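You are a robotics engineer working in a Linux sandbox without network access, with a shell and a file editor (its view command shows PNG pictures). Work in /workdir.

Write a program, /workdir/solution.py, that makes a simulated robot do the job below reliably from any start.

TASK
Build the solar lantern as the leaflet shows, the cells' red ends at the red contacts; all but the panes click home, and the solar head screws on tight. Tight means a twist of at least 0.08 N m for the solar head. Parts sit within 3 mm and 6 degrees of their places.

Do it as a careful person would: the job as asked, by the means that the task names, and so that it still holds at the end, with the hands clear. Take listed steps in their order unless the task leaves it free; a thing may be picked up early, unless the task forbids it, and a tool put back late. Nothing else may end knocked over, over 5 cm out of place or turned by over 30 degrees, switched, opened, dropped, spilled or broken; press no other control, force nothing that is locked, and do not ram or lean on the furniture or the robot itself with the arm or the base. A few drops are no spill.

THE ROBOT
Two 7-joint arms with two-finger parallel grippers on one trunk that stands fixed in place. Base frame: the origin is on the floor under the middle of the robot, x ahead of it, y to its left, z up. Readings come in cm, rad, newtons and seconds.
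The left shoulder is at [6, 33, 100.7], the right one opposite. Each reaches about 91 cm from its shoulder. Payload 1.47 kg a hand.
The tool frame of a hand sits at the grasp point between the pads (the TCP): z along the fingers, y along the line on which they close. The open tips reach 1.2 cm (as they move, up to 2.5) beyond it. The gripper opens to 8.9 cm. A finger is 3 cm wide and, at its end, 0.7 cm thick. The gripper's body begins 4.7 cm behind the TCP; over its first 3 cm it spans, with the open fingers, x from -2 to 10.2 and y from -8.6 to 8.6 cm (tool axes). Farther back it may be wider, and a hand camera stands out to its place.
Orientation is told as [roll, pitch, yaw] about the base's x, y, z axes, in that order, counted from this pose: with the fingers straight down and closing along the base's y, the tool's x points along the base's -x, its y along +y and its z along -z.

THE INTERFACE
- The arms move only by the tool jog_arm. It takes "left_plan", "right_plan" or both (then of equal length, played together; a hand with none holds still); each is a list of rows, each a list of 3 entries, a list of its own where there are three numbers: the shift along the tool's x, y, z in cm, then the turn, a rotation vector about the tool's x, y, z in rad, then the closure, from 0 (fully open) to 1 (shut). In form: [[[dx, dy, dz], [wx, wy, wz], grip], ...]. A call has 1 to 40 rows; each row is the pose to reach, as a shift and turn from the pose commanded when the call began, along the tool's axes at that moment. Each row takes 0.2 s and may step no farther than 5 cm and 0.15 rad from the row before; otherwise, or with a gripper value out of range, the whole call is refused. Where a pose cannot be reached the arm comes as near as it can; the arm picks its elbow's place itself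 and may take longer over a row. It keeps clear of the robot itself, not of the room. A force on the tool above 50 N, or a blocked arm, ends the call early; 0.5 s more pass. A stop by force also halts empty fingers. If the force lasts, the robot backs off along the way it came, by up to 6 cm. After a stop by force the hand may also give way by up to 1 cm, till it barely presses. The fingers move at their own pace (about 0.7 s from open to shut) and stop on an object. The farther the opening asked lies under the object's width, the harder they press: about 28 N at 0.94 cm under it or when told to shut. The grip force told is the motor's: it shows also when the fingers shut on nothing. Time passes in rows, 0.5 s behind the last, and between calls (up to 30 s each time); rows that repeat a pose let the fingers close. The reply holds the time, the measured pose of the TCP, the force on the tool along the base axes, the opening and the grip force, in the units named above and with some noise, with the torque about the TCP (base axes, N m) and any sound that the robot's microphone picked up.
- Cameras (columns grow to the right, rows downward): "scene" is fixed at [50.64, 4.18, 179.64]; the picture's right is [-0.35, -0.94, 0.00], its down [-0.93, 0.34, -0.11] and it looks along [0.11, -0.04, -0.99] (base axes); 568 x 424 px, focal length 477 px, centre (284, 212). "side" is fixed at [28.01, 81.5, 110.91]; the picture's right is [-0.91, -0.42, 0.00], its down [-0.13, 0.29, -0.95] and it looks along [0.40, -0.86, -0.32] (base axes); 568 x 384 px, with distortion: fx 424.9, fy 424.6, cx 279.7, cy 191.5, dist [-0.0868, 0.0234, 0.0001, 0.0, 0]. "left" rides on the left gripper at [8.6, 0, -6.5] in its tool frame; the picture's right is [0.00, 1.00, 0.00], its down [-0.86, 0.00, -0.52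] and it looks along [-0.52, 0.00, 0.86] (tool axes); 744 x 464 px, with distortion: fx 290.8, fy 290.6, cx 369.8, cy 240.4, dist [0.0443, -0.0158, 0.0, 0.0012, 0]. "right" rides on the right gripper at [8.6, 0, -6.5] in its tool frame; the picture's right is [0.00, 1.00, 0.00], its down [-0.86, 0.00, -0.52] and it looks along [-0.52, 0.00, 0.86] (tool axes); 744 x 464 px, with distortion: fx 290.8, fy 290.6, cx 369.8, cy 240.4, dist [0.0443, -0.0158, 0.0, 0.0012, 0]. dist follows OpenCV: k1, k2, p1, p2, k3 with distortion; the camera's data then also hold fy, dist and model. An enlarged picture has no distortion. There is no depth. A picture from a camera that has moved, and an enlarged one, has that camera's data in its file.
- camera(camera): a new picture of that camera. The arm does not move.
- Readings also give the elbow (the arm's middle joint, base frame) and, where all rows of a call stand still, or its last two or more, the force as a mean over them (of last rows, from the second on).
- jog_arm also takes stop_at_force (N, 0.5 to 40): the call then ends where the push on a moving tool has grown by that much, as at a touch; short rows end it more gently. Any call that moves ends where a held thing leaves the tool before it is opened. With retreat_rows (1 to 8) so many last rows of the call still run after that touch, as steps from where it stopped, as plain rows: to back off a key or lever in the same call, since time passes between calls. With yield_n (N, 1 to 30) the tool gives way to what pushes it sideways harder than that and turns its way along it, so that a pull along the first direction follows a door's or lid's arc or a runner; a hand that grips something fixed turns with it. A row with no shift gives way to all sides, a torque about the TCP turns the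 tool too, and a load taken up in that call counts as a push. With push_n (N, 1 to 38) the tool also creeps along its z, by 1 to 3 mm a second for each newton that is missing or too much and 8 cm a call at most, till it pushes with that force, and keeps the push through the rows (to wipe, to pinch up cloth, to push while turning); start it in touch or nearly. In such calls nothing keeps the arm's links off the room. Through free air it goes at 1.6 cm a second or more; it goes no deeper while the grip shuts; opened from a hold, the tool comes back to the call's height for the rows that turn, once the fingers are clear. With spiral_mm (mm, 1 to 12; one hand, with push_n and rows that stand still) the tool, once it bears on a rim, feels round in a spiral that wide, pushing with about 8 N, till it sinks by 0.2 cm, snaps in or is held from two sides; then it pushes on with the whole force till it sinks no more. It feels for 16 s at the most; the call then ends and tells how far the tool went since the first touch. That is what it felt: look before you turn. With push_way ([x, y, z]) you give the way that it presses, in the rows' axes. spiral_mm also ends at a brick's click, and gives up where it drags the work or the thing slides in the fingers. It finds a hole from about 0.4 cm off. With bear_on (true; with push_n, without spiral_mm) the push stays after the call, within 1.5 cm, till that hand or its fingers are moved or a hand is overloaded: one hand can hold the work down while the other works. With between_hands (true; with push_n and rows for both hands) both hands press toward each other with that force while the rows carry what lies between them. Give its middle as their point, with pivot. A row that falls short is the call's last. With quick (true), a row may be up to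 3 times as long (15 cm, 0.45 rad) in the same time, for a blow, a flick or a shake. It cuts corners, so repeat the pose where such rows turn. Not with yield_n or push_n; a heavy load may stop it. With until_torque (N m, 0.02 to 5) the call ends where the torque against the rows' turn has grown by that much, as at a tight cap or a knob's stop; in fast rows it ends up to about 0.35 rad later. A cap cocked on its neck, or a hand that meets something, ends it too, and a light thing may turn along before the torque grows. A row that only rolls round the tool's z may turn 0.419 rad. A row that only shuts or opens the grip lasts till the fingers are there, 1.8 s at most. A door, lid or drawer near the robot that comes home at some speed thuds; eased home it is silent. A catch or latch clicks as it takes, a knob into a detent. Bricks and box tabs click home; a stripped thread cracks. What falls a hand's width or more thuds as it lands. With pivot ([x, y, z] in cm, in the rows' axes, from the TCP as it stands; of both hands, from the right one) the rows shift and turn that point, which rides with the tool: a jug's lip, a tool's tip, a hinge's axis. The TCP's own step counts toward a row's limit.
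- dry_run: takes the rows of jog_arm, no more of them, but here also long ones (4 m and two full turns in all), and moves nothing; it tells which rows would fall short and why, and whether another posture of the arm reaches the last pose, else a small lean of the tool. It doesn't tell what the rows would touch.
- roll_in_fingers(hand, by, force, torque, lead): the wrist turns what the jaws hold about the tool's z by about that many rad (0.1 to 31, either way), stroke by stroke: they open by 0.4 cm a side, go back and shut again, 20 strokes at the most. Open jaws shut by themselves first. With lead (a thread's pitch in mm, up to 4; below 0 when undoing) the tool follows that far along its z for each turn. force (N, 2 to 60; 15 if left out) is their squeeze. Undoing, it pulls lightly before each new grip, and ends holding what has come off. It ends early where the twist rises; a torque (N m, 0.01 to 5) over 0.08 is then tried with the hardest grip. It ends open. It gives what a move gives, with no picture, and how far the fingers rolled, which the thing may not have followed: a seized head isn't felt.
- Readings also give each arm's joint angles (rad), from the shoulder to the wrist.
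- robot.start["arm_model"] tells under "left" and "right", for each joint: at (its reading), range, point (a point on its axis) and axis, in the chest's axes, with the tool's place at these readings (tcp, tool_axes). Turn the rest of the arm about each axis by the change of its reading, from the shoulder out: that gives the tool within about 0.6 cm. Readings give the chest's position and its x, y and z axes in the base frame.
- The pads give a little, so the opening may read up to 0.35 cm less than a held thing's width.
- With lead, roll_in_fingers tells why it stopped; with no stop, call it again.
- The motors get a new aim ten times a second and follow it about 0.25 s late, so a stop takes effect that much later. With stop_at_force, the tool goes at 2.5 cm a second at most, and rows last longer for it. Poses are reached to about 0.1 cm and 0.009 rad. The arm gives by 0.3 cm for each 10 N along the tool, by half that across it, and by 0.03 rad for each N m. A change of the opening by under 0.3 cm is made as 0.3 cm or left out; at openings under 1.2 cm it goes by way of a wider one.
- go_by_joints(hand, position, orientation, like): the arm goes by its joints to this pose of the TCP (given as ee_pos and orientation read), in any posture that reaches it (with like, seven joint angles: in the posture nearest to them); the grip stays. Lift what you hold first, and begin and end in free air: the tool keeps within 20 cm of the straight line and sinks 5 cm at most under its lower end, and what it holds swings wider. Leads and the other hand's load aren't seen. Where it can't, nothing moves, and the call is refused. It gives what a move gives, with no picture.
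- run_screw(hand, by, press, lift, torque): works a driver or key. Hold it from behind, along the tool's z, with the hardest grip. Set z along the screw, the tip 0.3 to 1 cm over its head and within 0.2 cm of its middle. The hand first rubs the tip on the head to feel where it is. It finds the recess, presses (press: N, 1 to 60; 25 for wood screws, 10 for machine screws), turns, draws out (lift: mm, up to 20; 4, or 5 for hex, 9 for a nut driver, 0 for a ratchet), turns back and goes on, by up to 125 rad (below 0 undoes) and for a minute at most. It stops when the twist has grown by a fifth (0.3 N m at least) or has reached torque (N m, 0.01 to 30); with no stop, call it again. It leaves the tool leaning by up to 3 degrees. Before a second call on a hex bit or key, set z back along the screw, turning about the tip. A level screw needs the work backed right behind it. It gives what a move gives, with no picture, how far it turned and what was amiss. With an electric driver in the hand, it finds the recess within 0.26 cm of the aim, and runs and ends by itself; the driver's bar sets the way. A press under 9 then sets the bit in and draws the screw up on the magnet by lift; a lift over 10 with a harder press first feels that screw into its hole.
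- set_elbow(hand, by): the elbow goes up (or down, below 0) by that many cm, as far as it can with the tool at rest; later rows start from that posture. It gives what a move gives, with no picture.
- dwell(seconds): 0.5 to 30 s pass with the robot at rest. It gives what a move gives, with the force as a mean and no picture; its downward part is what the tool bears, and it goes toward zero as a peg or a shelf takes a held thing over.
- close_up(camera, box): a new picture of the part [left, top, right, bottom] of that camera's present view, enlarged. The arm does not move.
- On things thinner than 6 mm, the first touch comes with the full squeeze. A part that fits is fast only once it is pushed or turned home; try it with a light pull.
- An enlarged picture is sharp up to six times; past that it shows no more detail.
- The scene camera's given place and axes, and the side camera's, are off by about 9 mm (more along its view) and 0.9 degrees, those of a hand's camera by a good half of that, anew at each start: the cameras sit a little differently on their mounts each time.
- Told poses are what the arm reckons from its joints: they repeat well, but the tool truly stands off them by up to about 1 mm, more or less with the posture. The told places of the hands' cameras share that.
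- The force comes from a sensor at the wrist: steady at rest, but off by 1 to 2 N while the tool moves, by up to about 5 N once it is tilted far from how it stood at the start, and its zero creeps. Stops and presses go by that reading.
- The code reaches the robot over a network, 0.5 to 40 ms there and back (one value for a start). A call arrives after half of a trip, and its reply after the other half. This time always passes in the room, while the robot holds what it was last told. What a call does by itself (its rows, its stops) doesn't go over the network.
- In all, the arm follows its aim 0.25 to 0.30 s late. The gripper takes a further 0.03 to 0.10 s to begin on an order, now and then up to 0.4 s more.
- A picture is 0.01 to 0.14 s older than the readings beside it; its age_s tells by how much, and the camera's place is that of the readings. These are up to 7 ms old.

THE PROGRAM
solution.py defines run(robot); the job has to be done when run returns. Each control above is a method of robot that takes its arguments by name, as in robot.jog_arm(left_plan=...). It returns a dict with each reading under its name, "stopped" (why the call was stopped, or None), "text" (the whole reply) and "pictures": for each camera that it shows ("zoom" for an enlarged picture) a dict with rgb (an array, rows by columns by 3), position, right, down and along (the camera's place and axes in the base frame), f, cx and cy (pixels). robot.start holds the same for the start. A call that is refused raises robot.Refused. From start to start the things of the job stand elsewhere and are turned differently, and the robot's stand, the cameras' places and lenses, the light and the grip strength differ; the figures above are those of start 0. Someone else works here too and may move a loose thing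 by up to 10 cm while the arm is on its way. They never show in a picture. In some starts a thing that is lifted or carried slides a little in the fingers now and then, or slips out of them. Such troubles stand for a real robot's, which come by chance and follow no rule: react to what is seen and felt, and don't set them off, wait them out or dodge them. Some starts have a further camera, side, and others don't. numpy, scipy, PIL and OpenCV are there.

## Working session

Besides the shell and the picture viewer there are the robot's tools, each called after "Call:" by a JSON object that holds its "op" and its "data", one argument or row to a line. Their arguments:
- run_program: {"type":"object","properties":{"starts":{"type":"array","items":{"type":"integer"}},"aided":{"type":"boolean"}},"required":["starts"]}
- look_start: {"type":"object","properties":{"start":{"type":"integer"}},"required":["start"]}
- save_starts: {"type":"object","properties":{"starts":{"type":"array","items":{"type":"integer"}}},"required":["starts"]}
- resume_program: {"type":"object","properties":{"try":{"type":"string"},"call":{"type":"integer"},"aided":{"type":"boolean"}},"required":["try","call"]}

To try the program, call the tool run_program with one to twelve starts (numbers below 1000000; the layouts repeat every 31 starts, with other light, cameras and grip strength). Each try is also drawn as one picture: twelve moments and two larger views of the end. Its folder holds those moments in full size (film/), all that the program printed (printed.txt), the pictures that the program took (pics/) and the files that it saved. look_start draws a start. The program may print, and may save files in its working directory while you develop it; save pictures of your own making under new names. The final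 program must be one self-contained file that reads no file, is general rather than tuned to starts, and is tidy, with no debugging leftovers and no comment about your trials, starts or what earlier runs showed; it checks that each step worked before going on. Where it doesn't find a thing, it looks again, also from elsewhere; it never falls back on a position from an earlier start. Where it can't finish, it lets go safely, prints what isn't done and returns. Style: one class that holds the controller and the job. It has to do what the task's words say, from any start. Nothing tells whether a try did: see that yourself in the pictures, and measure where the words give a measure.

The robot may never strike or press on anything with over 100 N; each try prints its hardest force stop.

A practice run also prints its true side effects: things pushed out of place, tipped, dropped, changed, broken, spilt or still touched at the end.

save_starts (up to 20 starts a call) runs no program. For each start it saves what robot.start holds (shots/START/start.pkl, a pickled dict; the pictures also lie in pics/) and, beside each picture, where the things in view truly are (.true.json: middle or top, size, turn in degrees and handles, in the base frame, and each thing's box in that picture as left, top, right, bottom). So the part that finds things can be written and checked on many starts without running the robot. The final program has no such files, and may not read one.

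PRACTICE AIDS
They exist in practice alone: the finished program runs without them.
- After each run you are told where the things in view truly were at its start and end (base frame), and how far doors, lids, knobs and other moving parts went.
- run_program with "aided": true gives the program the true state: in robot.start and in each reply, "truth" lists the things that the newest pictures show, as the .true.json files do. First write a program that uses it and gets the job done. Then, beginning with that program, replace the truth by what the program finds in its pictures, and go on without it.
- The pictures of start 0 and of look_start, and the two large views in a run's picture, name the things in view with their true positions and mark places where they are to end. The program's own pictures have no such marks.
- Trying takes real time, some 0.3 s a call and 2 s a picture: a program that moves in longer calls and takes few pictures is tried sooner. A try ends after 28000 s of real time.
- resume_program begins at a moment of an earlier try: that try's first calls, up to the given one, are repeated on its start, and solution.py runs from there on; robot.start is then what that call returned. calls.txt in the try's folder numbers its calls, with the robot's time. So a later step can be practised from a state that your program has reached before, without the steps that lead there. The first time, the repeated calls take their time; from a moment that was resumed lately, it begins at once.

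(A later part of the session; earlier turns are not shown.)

```bash
cd /workdir; cat src/e_plan.py src/f_job.py; cat dev/xlib.py dev/full.py dev/res.py dev/inject.py
```

```text
    # -------------------------------------------------------------- planning

    def strain(self, hand, pose, rise, opening, obstacles):
        """How awkward it is to come straight down to a pose from that high; infinite where it is out of reach or blocked."""
        cost = 6 * lean(pose) ** 2 + 0.01 * abs(pose[1, 3] - self.shoulder(hand)[1])
        for height in (0, rise):
            angles = self.posture(hand, shift(z=height) @ pose)
            if angles is None:
                return math.inf
            boxes = self.body(hand, angles, opening)[1]
            gap = clearance(boxes, obstacles)
            if gap < 0.12 or bounds(boxes)[0][:, 2].min() < self.table - 0.2:
                return math.inf
            cost += 0.6 * max(0, 1.2 - gap) + 2 * max(0, 0.9 - angles[3]) + 0.03 * angles[6] ** 2 + 2 * max(0, abs(angles[6]) - 2.6)
        return cost

    def plan(self, thing, pose, targets, seated):
        """The easiest hand and grip that take a thing from a pose to one of the targets: its seats, or places on the table."""
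        kind, members, best, known = thing.kind, self.carried_by(thing), None, {}
        passed = [other for other in self.lantern() if other.kind.name in PASSED.get(kind.name, ())]
        in_lantern = thing is not self.base and np.linalg.norm((pose - self.base.pose)[:2, 3]) < 7
        lift, under = (max(kind.lead, HOVER), passed) if in_lantern else (HOVER, [thing.home] * (kind is CELL))
        around_pick = {hand: self.obstacles(hand, members + under) for hand in HANDS}
        around_target = {hand: self.obstacles(hand, members + passed * seated) for hand in HANDS}
        held = thing is self.load and pose is thing.pose

        def least_cost(choice):
            return choice[1].cost + 6 * lean(pose @ choice[0]) ** 2

        choices = [(inverse(thing.grip), thing.hold)] if held else sorted(grips(kind, pose, self.table), key=least_cost)
        for (grip, hold), hand in itertools.product(choices, [self.active] if held else HANDS):
            if best and least_cost((grip, hold)) > best.cost:
                break
            lead, tilt, drop = (kind.lead, hold.tilt, hold.drop) if seated else (HOVER, 0.85, 0)
            options = [target for target in targets if lean(target @ grip) < tilt + 0.06]
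            picks = [(hold.cost + self.strain(hand, pose @ grip, lift, min(hold.width + slack, WIDEST), around_pick[hand]) + 0.6 / slack, slack)
                     for slack in (1.4, 0.7) if options and not held]
            first, slack = min(picks, default=(0, 0))
            for target in options if first < (best.cost if best else math.inf) else ():
                key = hand, ((target @ grip).round(1) + 0.0).tobytes()
                if key not in known:
                    known[key] = self.strain(hand, shift(z=drop) @ target @ grip, lead - drop, hold.width + RELEASE, around_target[hand])
                cost = first + known[key] + 0.1 * (hand != self.active)
                if cost < (best.cost if best else math.inf):
                    best = SimpleNamespace(cost=cost, thing=thing, hand=hand, grip=grip, hold=hold, slack=slack, lift=lift, target=target)
        return best

    def seats(self, kind, seat):
        """The poses, all alike to look at, in which a part fills its seat."""
        count = 1 if kind is CELL else kind.turns or 16
        ends = [UPRIGHT, shift(z=10.2) @ turn(y=PI)] if kind is PANE else [UPRIGHT]
        return [self.base.pose @ seat @ end @ turn(z=2 * PI * k / count) for end in ends for k in range(count)]

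    def table_spots(self):
        """A grid of spots on the table, how far each is from the front edge, and how far from each shoulder."""
        spots = np.mgrid[30:80:1.0, -32:41:1.0].reshape(2, -1).T
        inland = (spots - self.front[:2, 3]) @ self.front[:2, 0]
        return spots, inland, {hand: np.linalg.norm(spots - self.shoulder(hand)[:2], axis=1) for hand in HANDS}

    def building_site(self):
        """Poses for the base that both arms reach from above, and the small parts that lie in the way there."""
        small = [thing for thing in self.things if thing.kind in (COVER, CANDLE, HEAD) and thing.seat is None]
        fixed = np.array(self.room + self.boxes([*small, *self.lantern()]))
        tall = [box for box in fixed if bounds(box)[1][2] > self.table + 8]
        spots, inland, reach = self.table_spots()
        away = np.linalg.norm(spots - self.base.pose[:2, 3], axis=1)
        awkward = np.maximum(reach['right'] - 60, 0) + np.maximum(reach['left'] - 65, 0)
        if awkward[away.argmin()] < 2:
            return [], []
        cost = (awkward + 0.03 * away + 0.25 * np.maximum(14 - inland, 0) + 0.25 * np.maximum(14 - distance_from(tall, spots), 0) +
                sum(1.5 * (distance_from([thing.pose @ thing.kind.box], spots) < 8.5) for thing in small))
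        yaw = heading(self.base.pose)
        for k in np.argsort(np.where(inland > 8.5, cost, np.inf))[:600]:
            poses = [shift(*spots[k], self.table) @ turn(z=yaw - wrap(yaw, PI / 2) + n * PI / 2) for n in range(4)]
            outline = poses[0][None] @ BASE.box
            if clearance(outline, fixed) > 1.2:
                return poses, [thing for thing in small if clearance(outline, thing.pose[None] @ thing.kind.box) < 1.2]
        return [], []

    def free_places(self, thing, keep_clear=()):
        """Lists of poses in which a thing may be laid aside, one list for each spot, the roomiest and handiest first."""
        lie = resting(thing.kind, thing.kind.rests[0])
        radius = np.linalg.norm(carry(lie, thing.kind.model.corners)[:, :2], axis=1).max()
        boxes = [*self.room, *self.boxes([thing]), *keep_clear]
        spots, inland, reach = self.table_spots()
        gap = distance_from(boxes, spots) - radius
        tall = distance_from([box for box in boxes if bounds(box)[1][2] > self.table + 8], spots)
        cost = (0.03 * np.linalg.norm(spots - thing.pose[:2, 3], axis=1) + 0.5 * np.maximum(3 - gap, 0) + 0.2 * np.maximum(13 - tall, 0) +
                0.2 * np.maximum(radius + 4 - inland, 0) + 0.3 * np.maximum(np.minimum(*reach.values()) - 62, 0))
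        cost[(gap < 0.8) | (inland < radius + 1.5)] = np.inf
        for _ in range(25):
            k = cost.argmin()
            if cost[k] == np.inf:
                return
            cost[np.linalg.norm(spots - spots[k], axis=1) < 4] = np.inf
            yield [shift(*spots[k], self.table) @ turn(z=n * PI / 4) @ lie for n in range(8)]

    def detour(self, thing, seats=None, keep_clear=()):
        """A plan that lays a thing aside; with seats, so that it can go into one of them from there."""
        for poses in self.free_places(thing, keep_clear):
            if seats is not None:
                onward = [(plan.cost, n) for n, pose in enumerate(poses) if (plan := self.plan(thing, pose, seats, True))]
                poses = [poses[n] for cost, n in onward if cost < min(onward)[0] + 1]
            elif thing.kind is CANDLE:
                poses = [pose for pose in poses if pose[0, 2] < -0.5]
            plan = self.plan(thing, thing.pose, poses, False)
            if plan:
                return plan
        raise Mishap(f'the {thing.kind.name} lies so that it cannot be taken to its place')

    # -------------------------------------------------------------- handling

    def outline(self, *things):
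        return np.vstack([carry(thing.pose @ thing.kind.box, CUBE) for thing in things])

    def pick(self, plan):
        hand, thing, width = plan.hand, plan.thing, plan.hold.width
        if thing is self.load:
            return
        expected = thing.pose
        self.fingers(hand, width + plan.slack)
        self.travel(hand, shift(z=HOVER) @ thing.pose @ plan.grip)
        subject = thing.home if thing.stowed and thing.kind is PANE else thing
        sway = 0.05 if subject.kind is POST else 0.002
        self.confirm(self.look(hand, self.outline(subject), 1.5), subject, [0.8, 0.8, 0.3 if thing.kind is CELL else 0.04, sway, sway, 0.15])
        if np.linalg.norm((thing.pose - expected)[:3, 3]) > 1.2:
            raise Mishap(f'the {thing.kind.name} has been moved')
        goal = thing.pose @ plan.grip
        self.move(hand, shift(z=HOVER - 0.8) @ goal)
        if thing.kind is CELL and thing.pose[2, 3] > self.table + 0.95:
            self.glide(hand, shift(z=0.5) @ goal, 0.5, stop_at_force=5)
            self.glide(hand, shift(z=-0.4) @ goal, 0.12, stop_at_force=2.5)
        else:
            self.glide(hand, goal, 0.5, stop_at_force=5)
        if self.tool(hand)[2, 3] > goal[2, 3] + 0.3:
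            raise Mishap(f'the fingers met something over the {thing.kind.name}')
        self.fingers(hand, 0)
        if not self.pinches(width):
            self.fingers(hand, max(width + plan.slack, self.opening(hand) + RELEASE))
            self.lost = thing
            raise Mishap(f'the {thing.kind.name} is not between the pads')
        missed = six_of(inverse(self.tool(hand)) @ goal) * (1, 0, 1, 0, 1, 0)
        missed[1] = np.median(self.pad_offsets[hand][-5:])
        self.load, thing.grip, thing.hold, thing.stowed = thing, step(missed) @ inverse(plan.grip), plan.hold, False
        self.rise(hand, plan.lift)

    def let_go(self, hand):
        thing = self.load
        self.update(thing, self.tool(hand) @ thing.grip)
        self.fingers(hand, thing.hold.width + RELEASE)
        self.load = None
        tips = bounds(self.tool(hand) @ hand_boxes(thing.hold.width))[0][:, 2].min()
        self.rise(hand, max(HOVER, self.outline(thing)[:, 2].max() + 1 - tips))

    def set_down(self, plan):
        hand, thing = plan.hand, plan.thing
        self.travel(hand, shift(z=HOVER) @ plan.target @ inverse(thing.grip))
        self.confirm_load([self.look_at_load()])
        goal = plan.target @ inverse(thing.grip)
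        self.move(hand, shift(z=1.5) @ goal, 0.5, stop_at_force=5)
        self.glide(hand, shift(z=-0.4) @ goal, 0.2, stop_at_force=3)
        self.let_go(hand)
        self.update(thing, plan.target)
        self.confirm(self.look(hand, self.outline(thing), 1.5), thing, [0.8, 0.8, 0.1, 0.005, 0.005, 0.15])

    def align(self, hand, seat):
        """Brings the part right over its seat, by pictures that show both; gives the tool's pose with the part seated."""
        thing = self.load
        for _ in range(4):
            views = [self.look_at_load(self.base)]
            if not thing.hold.drop:
                self.confirm(views[0], self.base, NUDGED)
            self.confirm_load(views + (self.side_views(thing) if thing.kind is PANE else []))
            target = self.base.pose @ seat
            if not thing.kind.turns:
                target = target @ turn(z=heading(inverse(target) @ thing.pose))
            goal = target @ inverse(thing.grip)
            error = six_of(inverse(shift(z=thing.kind.lead) @ target) @ thing.pose)
            self.note(f'align {thing.kind.name}', error)
            if np.linalg.norm((target - thing.pose)[:2, 3]) < 0.08 and np.linalg.norm(error[3:]) < 0.02:
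                break
            self.move(hand, shift(z=thing.kind.lead) @ goal)
        return goal

    def press(self, hand, force, **options):
        down = self.tool(hand)[2, :3] * -1
        return self.jog(hand, [np.zeros(6)] * 6, push_n=force, push_way=down.tolist(), **options)

    def lower(self, hand, goal, feel):
        """Lowers the part till it bears, feeling round for the way in if asked; tells whether it has entered its seat."""
        kind, drop = self.load.kind, self.load.hold.drop
        entered = 1.5 if kind is PANE else kind.snap + 0.25

        def height():
            return self.tool(hand)[2, 3] - goal[2, 3] - drop

        self.glide(hand, shift(z=-0.2 - height()) @ self.tool(hand), 0.3, stop_at_force=4)
        self.note(f'touch {kind.name}', (self.tool(hand) - goal)[:3, 3])
        self.check_grip()
        if kind is PANE and entered < height() < kind.lead - drop - 2.5:
            self.glide(hand, shift(z=-0.2 - height()) @ self.tool(hand), 0.3, stop_at_force=10, yield_n=2)
            self.note(f'push {kind.name}', (self.tool(hand) - goal)[:3, 3])
        elif kind is not PANE and feel and height() > entered:
            self.press(hand, 8, spiral_mm=3)
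            self.note(f'spiral {kind.name}', (self.tool(hand) - goal)[:3, 3])
        return height() < entered

    def click_home(self, hand):
        """Pushes the part home, ever harder till it has been heard to click; tells whether it did."""
        for force in (20, 30, 36):
            self.press(hand, force)
            self.note('press', force, self.tool(hand)[:3, 3], self.heard)
            if 'snap' in self.heard:
                return True
        return False

    def roll(self, hand, angle, **options):
        text = self.call('roll_in_fingers', hand=hand, by=angle, lead=math.copysign(4, angle), force=30, **options)['text']
        self.closure[hand] = 1 - self.opening(hand) / WIDEST
        return text

    def screw_tight(self, hand, goal):
        """Turns the head on till the twist is well over what counts as tight; takes it off again if it binds too early."""
        tight = any('rose to the torque' in self.roll(hand, 14, torque=0.15) for _ in range(2))
        if tight and self.tool(hand)[2, 3] < goal[2, 3] + 0.25:
            return True
        self.roll(hand, -14)
        self.fingers(hand, 0)
        return False

    def insert(self, plan):
        hand, thing, kind = plan.hand, plan.thing, plan.thing.kind
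        thing.aim = inverse(self.base.pose) @ plan.target
        self.travel(hand, shift(z=kind.lead) @ plan.target @ inverse(thing.grip))
        for attempt, aside in enumerate((0, 0, 0.15, -0.15)):
            goal = self.align(hand, thing.aim @ shift(y=aside * (kind is PANE)))
            self.heard = ''
            if self.lower(hand, goal, kind is CELL or attempt > 0):
                if kind is PANE or (self.screw_tight(hand, goal) if kind is HEAD else self.click_home(hand)):
                    break
            self.rise(hand, goal[2, 3] + kind.lead - self.tool(hand)[2, 3])
        else:
            raise Mishap(f'the {kind.name} does not go in')
        self.let_go(hand)
        self.check_seated(hand, thing)
        thing.seat = thing.aim

    def check_seated(self, hand, thing):
        """Looks how the lantern stands now, and whether a part that gave no click is all the way in."""
        thing.pose = self.base.pose @ thing.aim
        view = self.look(hand, self.outline(thing, self.base), 0.8)
        lantern = self.fit(view, self.base, NUDGED)
        if lantern is not None:
            self.update(self.base, lantern)
        thing.pose = self.base.pose @ thing.aim
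        if 'snap' not in self.heard:
            view = next(iter(self.side_views(thing)), view) if thing.kind is PANE else view
            play = 0.8 if thing.kind is HEAD else 0.002
            seen = self.fit(view, thing, [play, play, 1.0, 0.001, 0.001, 0.001])
            self.note(f'placed {thing.kind.name}', seen is not None and six_of(inverse(thing.pose) @ seen))
            if seen is None or (seen - thing.pose)[2, 3] > 0.3:
                self.lost = thing
                raise Mishap(f'the {thing.kind.name} is not in its seat')

    # -------------------------------------------------------------- the job

    def carry_out(self, plan):
        self.pick(plan)
        self.set_down(plan)

    def prepare_site(self):
        if self.load and self.load is not self.base:
            self.carry_out(self.detour(self.load))
        poses, in_the_way = self.building_site()
        for thing in in_the_way:
            self.carry_out(self.detour(thing, keep_clear=[poses[0] @ BASE.box]))
        if poses:
            plan = self.plan(self.base, self.base.pose, poses, False)
            if plan is None:
                raise Mishap('the base is out of reach')
            self.carry_out(plan)

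    def fit_part(self, kind, seat):
        loose = [self.load] if self.load else [thing for thing in self.things if thing.kind is kind and thing.seat is None]
        loose.sort(key=lambda thing: -thing.pose[1, 3])
        seats = self.seats(kind, seat)
        plan = next((plan for thing in loose if (plan := self.plan(thing, thing.pose, seats, True))), None)
        if plan is None:
            self.carry_out(self.detour(loose[0], seats))
            plan = self.plan(loose[0], loose[0].pose, seats, True)
        if plan is None:
            raise Mishap(f'the {kind.name} cannot be taken to its place')
        self.pick(plan)
        self.insert(plan)

    def recover(self, attempt):
        """After a mishap: lifts the hand clear, sees whether it still holds its part, and finds what has gone astray."""
        if self.active and self.tool(self.active)[2, 3] < self.table + 25:
            self.rise(self.active, 3)
        if self.load:
            with contextlib.suppress(Mishap):
                self.confirm_load([self.look_at_load()])
        if self.lost:
            self.seek(self.lost, attempt - 1)
            self.lost = None
        elif attempt > 1 and not self.unknown:
            self.review()

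    def persist(self, action, *arguments):
        """Does a step of the job, recovering from mishaps and beginning it anew a few times."""
        for attempt in range(ATTEMPTS):
            try:
                if attempt:
                    self.recover(attempt)
                return action(*arguments)
            except Mishap as mishap:
                self.note('MISHAP', self.reply['clock'], mishap)
                if attempt == ATTEMPTS - 1:
                    raise

    def note(self, *a): pass

    def withdraw(self):
        """Lays down what the hand still holds, and takes both hands clear."""
        if self.load:
            with contextlib.suppress(Mishap):
                self.carry_out(self.detour(self.load))
        if self.load:
            self.glide(self.active, shift(z=self.table - self.tool(self.active)[2, 3]) @ self.tool(self.active), 1.0, stop_at_force=4)
            self.let_go(self.active)
        for hand in HANDS:
            try:
                self.park(hand)
            except Mishap:
                self.glide(hand, shift(z=8) @ self.tool(hand))

    def build(self):
        """Does the whole job, or as much of it as can be done, and says what is left."""
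        left = [kind for kind, seats in STEPS for _ in seats]
        try:
            self.persist(self.survey)
            self.persist(self.prepare_site)
            for kind, seats in STEPS:
                for seat in sorted(seats, key=lambda seat: -(self.base.pose @ seat)[0, 3]):
                    self.persist(self.fit_part, kind, seat)
                    left.remove(kind)
            print('The lantern is built.')
        except Mishap as mishap:
            print(f'Stopped: {mishap}. Not built in: {", ".join(kind.name for kind in left)}.')
        with contextlib.suppress(Mishap):
            self.withdraw()

import pickle, time, traceback, io
np.set_printoptions(precision=2, suppress=True, linewidth=220)
LOG = io.StringIO()
def log(*a): print(*[round(float(x), 2) if isinstance(x, (float, np.floating)) else x for x in a], file=LOG)
_refit = refit
def refit(views, model, pose, frame, spread, blockers=()):
    p, q = _refit(views, model, pose, frame, spread, blockers)
    if X.who:
        log('      fit', X.who, [v.n for v in views], six_of(inverse(frame) @ p @ inverse(pose) @ frame), q)
        for v in views: FITS.append((v.n, X.who, p, q))
    return p, q
FITS = []
STATES = {}
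import copy
KINDS = {k.name: k for k in (BASE, CELL, COVER, CANDLE, POST, PANE, ROOF, HEAD, REST, HOLDER, RACK)}
class X(LanternBuilder):
    who = None
    def __init__(s, robot):
        super().__init__(robot); s.truth = robot.start.get('truth'); s.views = []; s.n = 0
    def call(s, control, **a):
        s.n += 1
        r = super().call(control, **a)
        if r.get('truth'): s.truth = r['truth']
        if control != 'close_up':
            h = a.get('hand') or ('left' if 'left_plan' in a else 'right')
            extra = [l.replace('the force on the tool changed by as much as was asked; the commanded pose now lies on the row\'s line, as far along as the tool got','touch')[:300] for l in r['text'].splitlines() if not l.startswith(('clock', 'left_', 'right_', 'chest', 'left joints', 'right joints'))]
            log('   ', s.n, f"{r['clock']:.0f}s", control[:4], h[0], np.array(r[h + '_ee_pos']), 'F', np.array(r[h + '_ft_force']).round(1), 'w', r[h + '_grip_width'], 'j3', r[h + '_joint angles'][2], {k: v for k, v in a.items() if 'plan' not in k and k not in ('position', 'like', 'orientation', 'hand', 'push_way')} or '', extra or '')
        else: s.rgb = r['pictures']['zoom']['rgb']
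        return r
    def look(s, hand, pts=None, margin=1.):
        v = super().look(hand, pts, margin); v.n = len(s.views)
        s.views.append(dict(tag=f'c{s.n}', hand=hand, told=v.told, pose=v.pose, focal=v.focal, centre=v.centre, jpg=cv2.imencode('.jpg', s.rgb, [1, 96])[1], opening=s.opening(hand), truth=s.truth, things=s.world()['things']))
        return v
    def note(s, *a): log(' ', *a)
    def world(s): return dict(room=s.room, front=s.front, things=[(t.kind.name, t.pose, next((k for k, o in enumerate(s.things) if o is t.home and t.stowed), None)) for t in s.things])
    def fit(s, view, thing, *a, **k): X.who = thing.kind.name; return super().fit(view, thing, *a, **k)
    def find(s, *a, **k): X.who = None; return super().find(*a, **k)
    def seek(s, t, a): log('  seek', t.kind.name, t.pose[:3, 3]); super().seek(t, a); log('  seek found', six_of(t.pose))
    def confirm_load(s, *a, **k): X.who = s.load.kind.name; return super().confirm_load(*a, **k)
    def survey(s):
        super().survey(); pickle.dump(s.world(), open('world.pkl', 'wb'))
        log('SURVEY', s.table, *[six_of(e) * [1, 1, 1, 100, 100, 100] for e in s.mount_error.values()], [(t.kind.name, t.pose[:2, 3]) for t in s.things if not t.stowed])
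    def pick(s, plan):
        log('PICK', plan.thing.kind.name, plan.hand, 'call', s.n, plan.thing.pose[:3, 3], '->', plan.target[:3, 3], 'cost', plan.cost); return super().pick(plan)
    def persist(s, action, *a):
        STATES[s.n] = s.state(); log('STEP', s.n, action.__name__, a[0].name if a else ''); return super().persist(action, *a)
    def state(s):
        ix = lambda t: None if t is None else s.things.index(t)
        return copy.deepcopy(dict(things=[(t.kind.name, t.pose, ix(t.home), t.stowed, t.seat, t.aim) for t in s.things], **{k: getattr(s, k) for k in ('closure', 'mount_error', 'reading_error', 'pad_offsets', 'table', 'front', 'room', 'unknown', 'active')}))
    def restore(s, run, n):
        S = dict(pickle.load(open(f'/workdir/runs/{run}/states.pkl', 'rb'))[n]); T = S.pop('things'); vars(s).update(S)
        s.things = [Thing(KINDS[k], p, None, st, se, aim=a) for k, p, h, st, se, a in T]
        for t, r in zip(s.things, T): t.home = None if r[2] is None else s.things[r[2]]
        s.base = s.things[0]; s.n = n
        import json
        s.robot.start['pictures'] = {h: dict(json.load(open(f'/workdir/runs/{run}/pics/000_{h}.json')), rgb=np.zeros((464, 744, 3))) for h in HANDS}
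    def dump(s):
        pickle.dump(STATES, open('states.pkl', 'wb'))
        pickle.dump(s.views, open('views.pkl', 'wb')); pickle.dump(FITS, open('fits.pkl', 'wb')); open('log.txt', 'w').write(LOG.getvalue())
def run(robot):
    s = X(robot)
    try: job(s)
    except Exception as e: log(traceback.format_exc()); print('EXC', repr(e)[:150])
    finally: s.dump()
def job(s): s.build()
def go_on(s, upto=None):
    for kind, seats in STEPS:
        done = [t.seat for t in s.lantern() if t.kind is kind]
        for seat in sorted(seats, key=lambda seat: -(s.base.pose @ seat)[0, 3]):
            if not any(np.linalg.norm((seat - d)[:2, 3]) < 1 for d in done):
                s.persist(s.fit_part, kind, seat)
        if kind is upto: break
    s.withdraw(); print('done')
_convey = X.convey
def convey(s, hand, goal):
    key = s.load and (s.load.kind.name, sum(t.kind is s.load.kind for t in s.lantern()))
    if s.holds(hand) and key in s.drops:
        s.drops.remove(key); u = s.rng.uniform(); up, over, angles = s.route(hand, goal)
        if u > 0.1: s.move(hand, shift(*(up - s.tool(hand))[:3, 3] * min(1, (u - .1) / .2)) @ s.tool(hand))
        if u > 0.3:
            q = s.reading(hand, 'joint angles'); q = q + (angles - q) * (u - .3) / .7; s.swing(hand, s.arm(hand, q)[0], q)
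        s.fingers(hand, s.load.hold.width + 1); s.fingers(hand, 0)
        log('  MISHAP INJECT', key, round(u, 2), s.tool(hand)[:3, 3], 'call', s.n)
        raise Mishap('dropped')
    return _convey(s, hand, goal)
X.convey = convey
def job(s):
    s.rng = np.random.default_rng(int(abs(s.robot.start['left_ee_pos'][0]) * 1000) + SEED)
    s.drops = [(k, int(s.rng.integers(n))) for k, n in DROPS]
    s.persist(s.survey); s.persist(s.prepare_site)
    for kind, seats in STEPS:
        for seat in sorted(seats, key=lambda seat: -(s.base.pose @ seat)[0, 3]):
            try: s.persist(s.fit_part, kind, seat)
            except Mishap as m:
                print('FAILED', kind.name, m); s.lost = None
                if s.load: s.withdraw()
                if kind in (POST, ROOF): return
                break
    s.withdraw()
```

```bash
cd /workdir; ./mk.sh dev/full.py; cat dev/hunt.py; cat dev/fk.sh; cat dev/lying.py; ls dev dev/worlds runs | head -150; cat ev.sh lg.sh
```

```text
from vis import *
import time
KINDS={k.name:k for k in (BASE,CELL,COVER,CANDLE,POST,PANE,ROOF,HEAD,REST,HOLDER,RACK)}
CASES=[('26_6',[33,34,35],'battery cover',(56.7,-4.3)),('26_25',[30,32,36],'battery cover',(64.5,20.6)),('26_25',[173,174,175],'pane',(59.4,-10)),('26_25',[193,195,197],'roof',(71.4,14.3)),
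 ('26_18',[25,27,28],'cell',(61.5,18)),('26_18',[112,114,118],'roof',(66.4,3.5)),('26_4',[22,32,33],'cell',(55,3.9)),('26_4',[245,251,252],'post',(54,-34.8))]
if os.path.exists('/workdir/dev/cases.py'): exec(open('/workdir/dev/cases.py').read())
def case(run,ids,name,p):
    D=pickle.load(open(glob.glob(f'/workdir/runs/{int(run.split("_")[0]):03d}_start{run.split("_")[1]}')[0]+'/views.pkl','rb')); V=[]
    for i in ids:
        v=SimpleNamespace(**D[i]); v.rgb=cv2.imdecode(v.jpg,1); v.image=cv2.GaussianBlur(v.rgb.astype(np.float32),(0,0),0.7)
        v.blockers=[([planes_of(s) for s in finger_solids(v.opening,0.08)],v.told@inverse(MOUNT))]; V.append(prep(v))
    T=[SimpleNamespace(kind=KINDS[n],pose=q) for n,q,f in V[0].things]; kind=KINDS[name]
    me=min([t for t in T if t.kind is kind],key=lambda t:np.linalg.norm(t.pose[:2,3]-p)); others=[t for t in T if t is not me]
    W=pickle.load(open(glob.glob(f'/workdir/runs/{int(run.split("_")[0]):03d}_start{run.split("_")[1]}')[0]+'/world.pkl','rb'))
    V=[over_table(v,W['room']+[W['front']@cuboid((-200,0.5),(-200,200),(-1,0))],74) for v in V]
    return V,kind,others,np.r_[p,T[0].pose[2,3]]
if __name__=='__main__':
  ims=[]
  for c in (CASES if len(sys.argv)<2 else [CASES[int(a)] for a in sys.argv[1:]]):
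    V,kind,others,mid=case(*c); t0=time.time()
    F=tumbled_poses(V,kind,kind.model,others,mid,False); t1=time.time(); R=[]
    for s,p in F:
        bl=[(o.kind.model.solids,o.pose) for o in others if np.linalg.norm((o.pose-p)[:2,3])<22]
        q,sup=refit(V[::-1],kind.model,p,p@shift(*kind.box[:3,3]),[.5,.5,.5,.12,.12,.2],bl); R.append((s+sup,s,sup,q))
    R.sort(key=lambda r:-r[0]); print(c[0],c[2],f'{t1-t0:.1f}s {time.time()-t1:.1f}s')
    for r in R[:3]: print('   ',np.array(r[1:3]).round(2),(r[3]@kind.box)[:3,3].round(1),r[3][:3,2].round(2))
    q=R[0][3]
    for v in V:
        im=overlay(v,[(kind.model,q)],up=2,gamma=.7); c_=np.clip(project(v,(q@kind.box)[:3,3])[0]*2,130,np.array(im.shape[1::-1])-130).astype(int); ims.append(im[c_[1]-130:c_[1]+130,c_[0]-130:c_[0]+130].copy())
  cv2.imwrite('/workdir/view/m.png',np.vstack([np.hstack((ims+[ims[0]*0]*6)[k:k+6]) for k in range(0,len(ims),6)]))
#!/bin/bash
cd /workdir; A=(); B=(); i=0; for n in "$@"; do if (( i++ % 2 )); then B+=($n); else A+=($n); fi; done
python3 dev/fake.py "${A[@]}" > /tmp/a.txt 2>&1 & python3 dev/fake.py "${B[@]}" > /tmp/b.txt 2>&1; wait; sort -n /tmp/a.txt /tmp/b.txt
"""planner test: one part lies on the table near the lantern"""
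import sys; args=sys.argv[1:]; sys.argv=['x']
exec(open('/workdir/dev/fake.py').read().split("if __name__")[0])
import io
st=pickle.load(open('/workdir/shots/0/start.pkl','rb'))
kind=K[args[0]]; rng=np.random.default_rng(int(args[1]))
class G(F):
    def restore(s, run, n):
        S = dict(pickle.load(open(f'/workdir/runs/{run}/states.pkl', 'rb'))[n]); T = S.pop('things'); vars(s).update(S)
        s.things = [Thing(K[k], p, None, st, se, aim=a) for k, p, h, st, se, a in T]
        for t, r in zip(s.things, T): t.home = None if r[2] is None else s.things[r[2]]
        s.base = s.things[0]
        for h in HANDS: s.q[h]=s.posture(h,PARK[h])
for trial in range(int(args[2])):
    run=rng.choice(['023_start%d'%n for n in (75,76,78,81,83,64,65,66)])
    steps=[int(l.split()[1]) for l in open(f'/workdir/runs/{run}/log.txt') if l.startswith('STEP') and l.strip().endswith(kind.name)]
    k=rng.integers(len(steps)); f=G(st); f.restore(run,steps[k])
    t=max([t for t in f.things if t.kind is kind and t.seat is None],key=lambda t:t.pose[1,3]); t.stowed=False
    p0=t.pose[:2,3].copy()
    while True:
        p=p0+(f.base.pose[:2,3]-p0)*rng.uniform()+rng.normal(0,5,2)
        t.pose=shift(*p,f.table)@turn(z=rng.uniform(-PI,PI))@resting(kind,kind.rests[0])
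        if clearance(t.pose[None]@kind.box,np.array(f.boxes([t])+f.room))>0.2 and (p-f.front[:2,3])@f.front[:2,0]>4: break
    seats=[s for kd,ss in STEPS if kd is kind for s in sorted(ss,key=lambda seat:-(f.base.pose@seat)[0,3])][k:]
    t0=time.time(); d=(p-f.base.pose[:2,3]); hd=heading(t.pose,2); err=''
    try:
        for s in seats: f.fit_part(kind,s)
    except Mishap as m:
        err=str(m)[-30:]
        ob={h:f.obstacles(h,[t]) for h in HANDS}
        picks=[(h,hd_.point[2]) for g,hd_ in grips(kind,t.pose,f.table) for h in HANDS if f.strain(h,t.pose@g,4,min(hd_.width+.7,WIDEST),ob[h])<99]
        t.pose=shift(50,20,f.table+20)@t.pose@shift(*-inverse(t.pose)[:3,:3]@t.pose[:3,3]*0) if 0 else t.pose
        L=shift(50,20,f.table)@resting(kind,kind.rests[0])
        puts={h for g,hd_ in grips(kind,L,f.table) for h in HANDS for T in f.seats(kind,s) if lean(T@g)<hd_.tilt+.06 and f.strain(h,shift(z=hd_.drop)@T@g,kind.lead-hd_.drop,hd_.width+.6,ob[h])<99}
        err+=f' picks {set(picks)} puts {puts} seat at {((f.base.pose@s)[:2,3]-f.base.pose[:2,3]).round(1)} base {f.base.pose[:2,3].round()}'
    print(run[9:],k,d.round(0),round(hd,1),*[l for l in f.log],err,f'{time.time()-t0:.0f}s',flush=True)
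dev:
col.py
cut.py
e1.py
e2.py
e3.py
e4.py
e5.py
e6.py
e7.py
e8.py
e9.py
f1.py
f2.py
f3.py
fake.py
fk.sh
full.py
g1.py
g2.py
g3.py
g4.py
g5.py
g6.py
h1.py
h2.py
h3.py
h3.sh
h4.py
h5.py
h6.py
h7.py
h8.py
h9.py
hunt.py
inject.py
kin0.py
layouts.py
lib0.py
lying.py
m1.py
m2.py
m3.py
m4.py
mbase.py
meas.py
mfing.py
mont.py
mparts.py
ov.py
rep.py
res.py
show.py
surv.py
vis.py
worlds
xlib.py

dev/worlds:
0.pkl
1.pkl
10.pkl
11.pkl
12.pkl
13.pkl
14.pkl
15.pkl
16.pkl
17.pkl
18.pkl
19.pkl
2.pkl
20.pkl
21.pkl
22.pkl
23.pkl
24.pkl
25.pkl
26.pkl
27.pkl
28.pkl
29.pkl
3.pkl
30.pkl
4.pkl
5.pkl
6.pkl
7.pkl
8.pkl
9.pkl

runs:
003_start0
004_start0
005_start8
006_start8
007_start8
008_start12
009_start12
010_start12
011_start31
011_start32
011_start33
011_start34
011_start35
011_start36
011_start37
011_start38
011_start39
011_start40
011_start41
011_start42
012_start34
012_start37
012_start40
013_start34
013_start37
014_start37
015_start37
016_start37
017_start34
017_start37
018_start34
018_start37
019_start34
019_start37
020_start32
020_start34
020_start37
021_start43
021_start44
021_start45
021_start46
021_start47
021_start48
021_start49
021_start50
021_start51
021_start52
022_start53
022_start54
022_start55
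022_start56
022_start57
022_start58
022_start59
022_start60
022_start61
022_start62
023_start63
#!/bin/bash
# ev.sh RUN: events of all starts of a batch
for d in /workdir/runs/$(printf %03d $1)_start*; do echo "== ${d##*start}"; awk '/^PICK/{p=$2" "$3} /MISHAP|seek /{print "  ["p"]" substr($0,1,100)} /spiral [a-z]* \[/{s=s" "$2} /^  touch/{t++} END{print "  touches",t,"spirals",s}' $d/log.txt | uniq | head -${N:-12}; done
#!/bin/bash
# lg.sh RUN START [pattern]
d=$(ls -d /workdir/runs/$(printf %03d $1)_start$2)
grep -v "^    " $d/log.txt | cut -c1-${W:-200}
```

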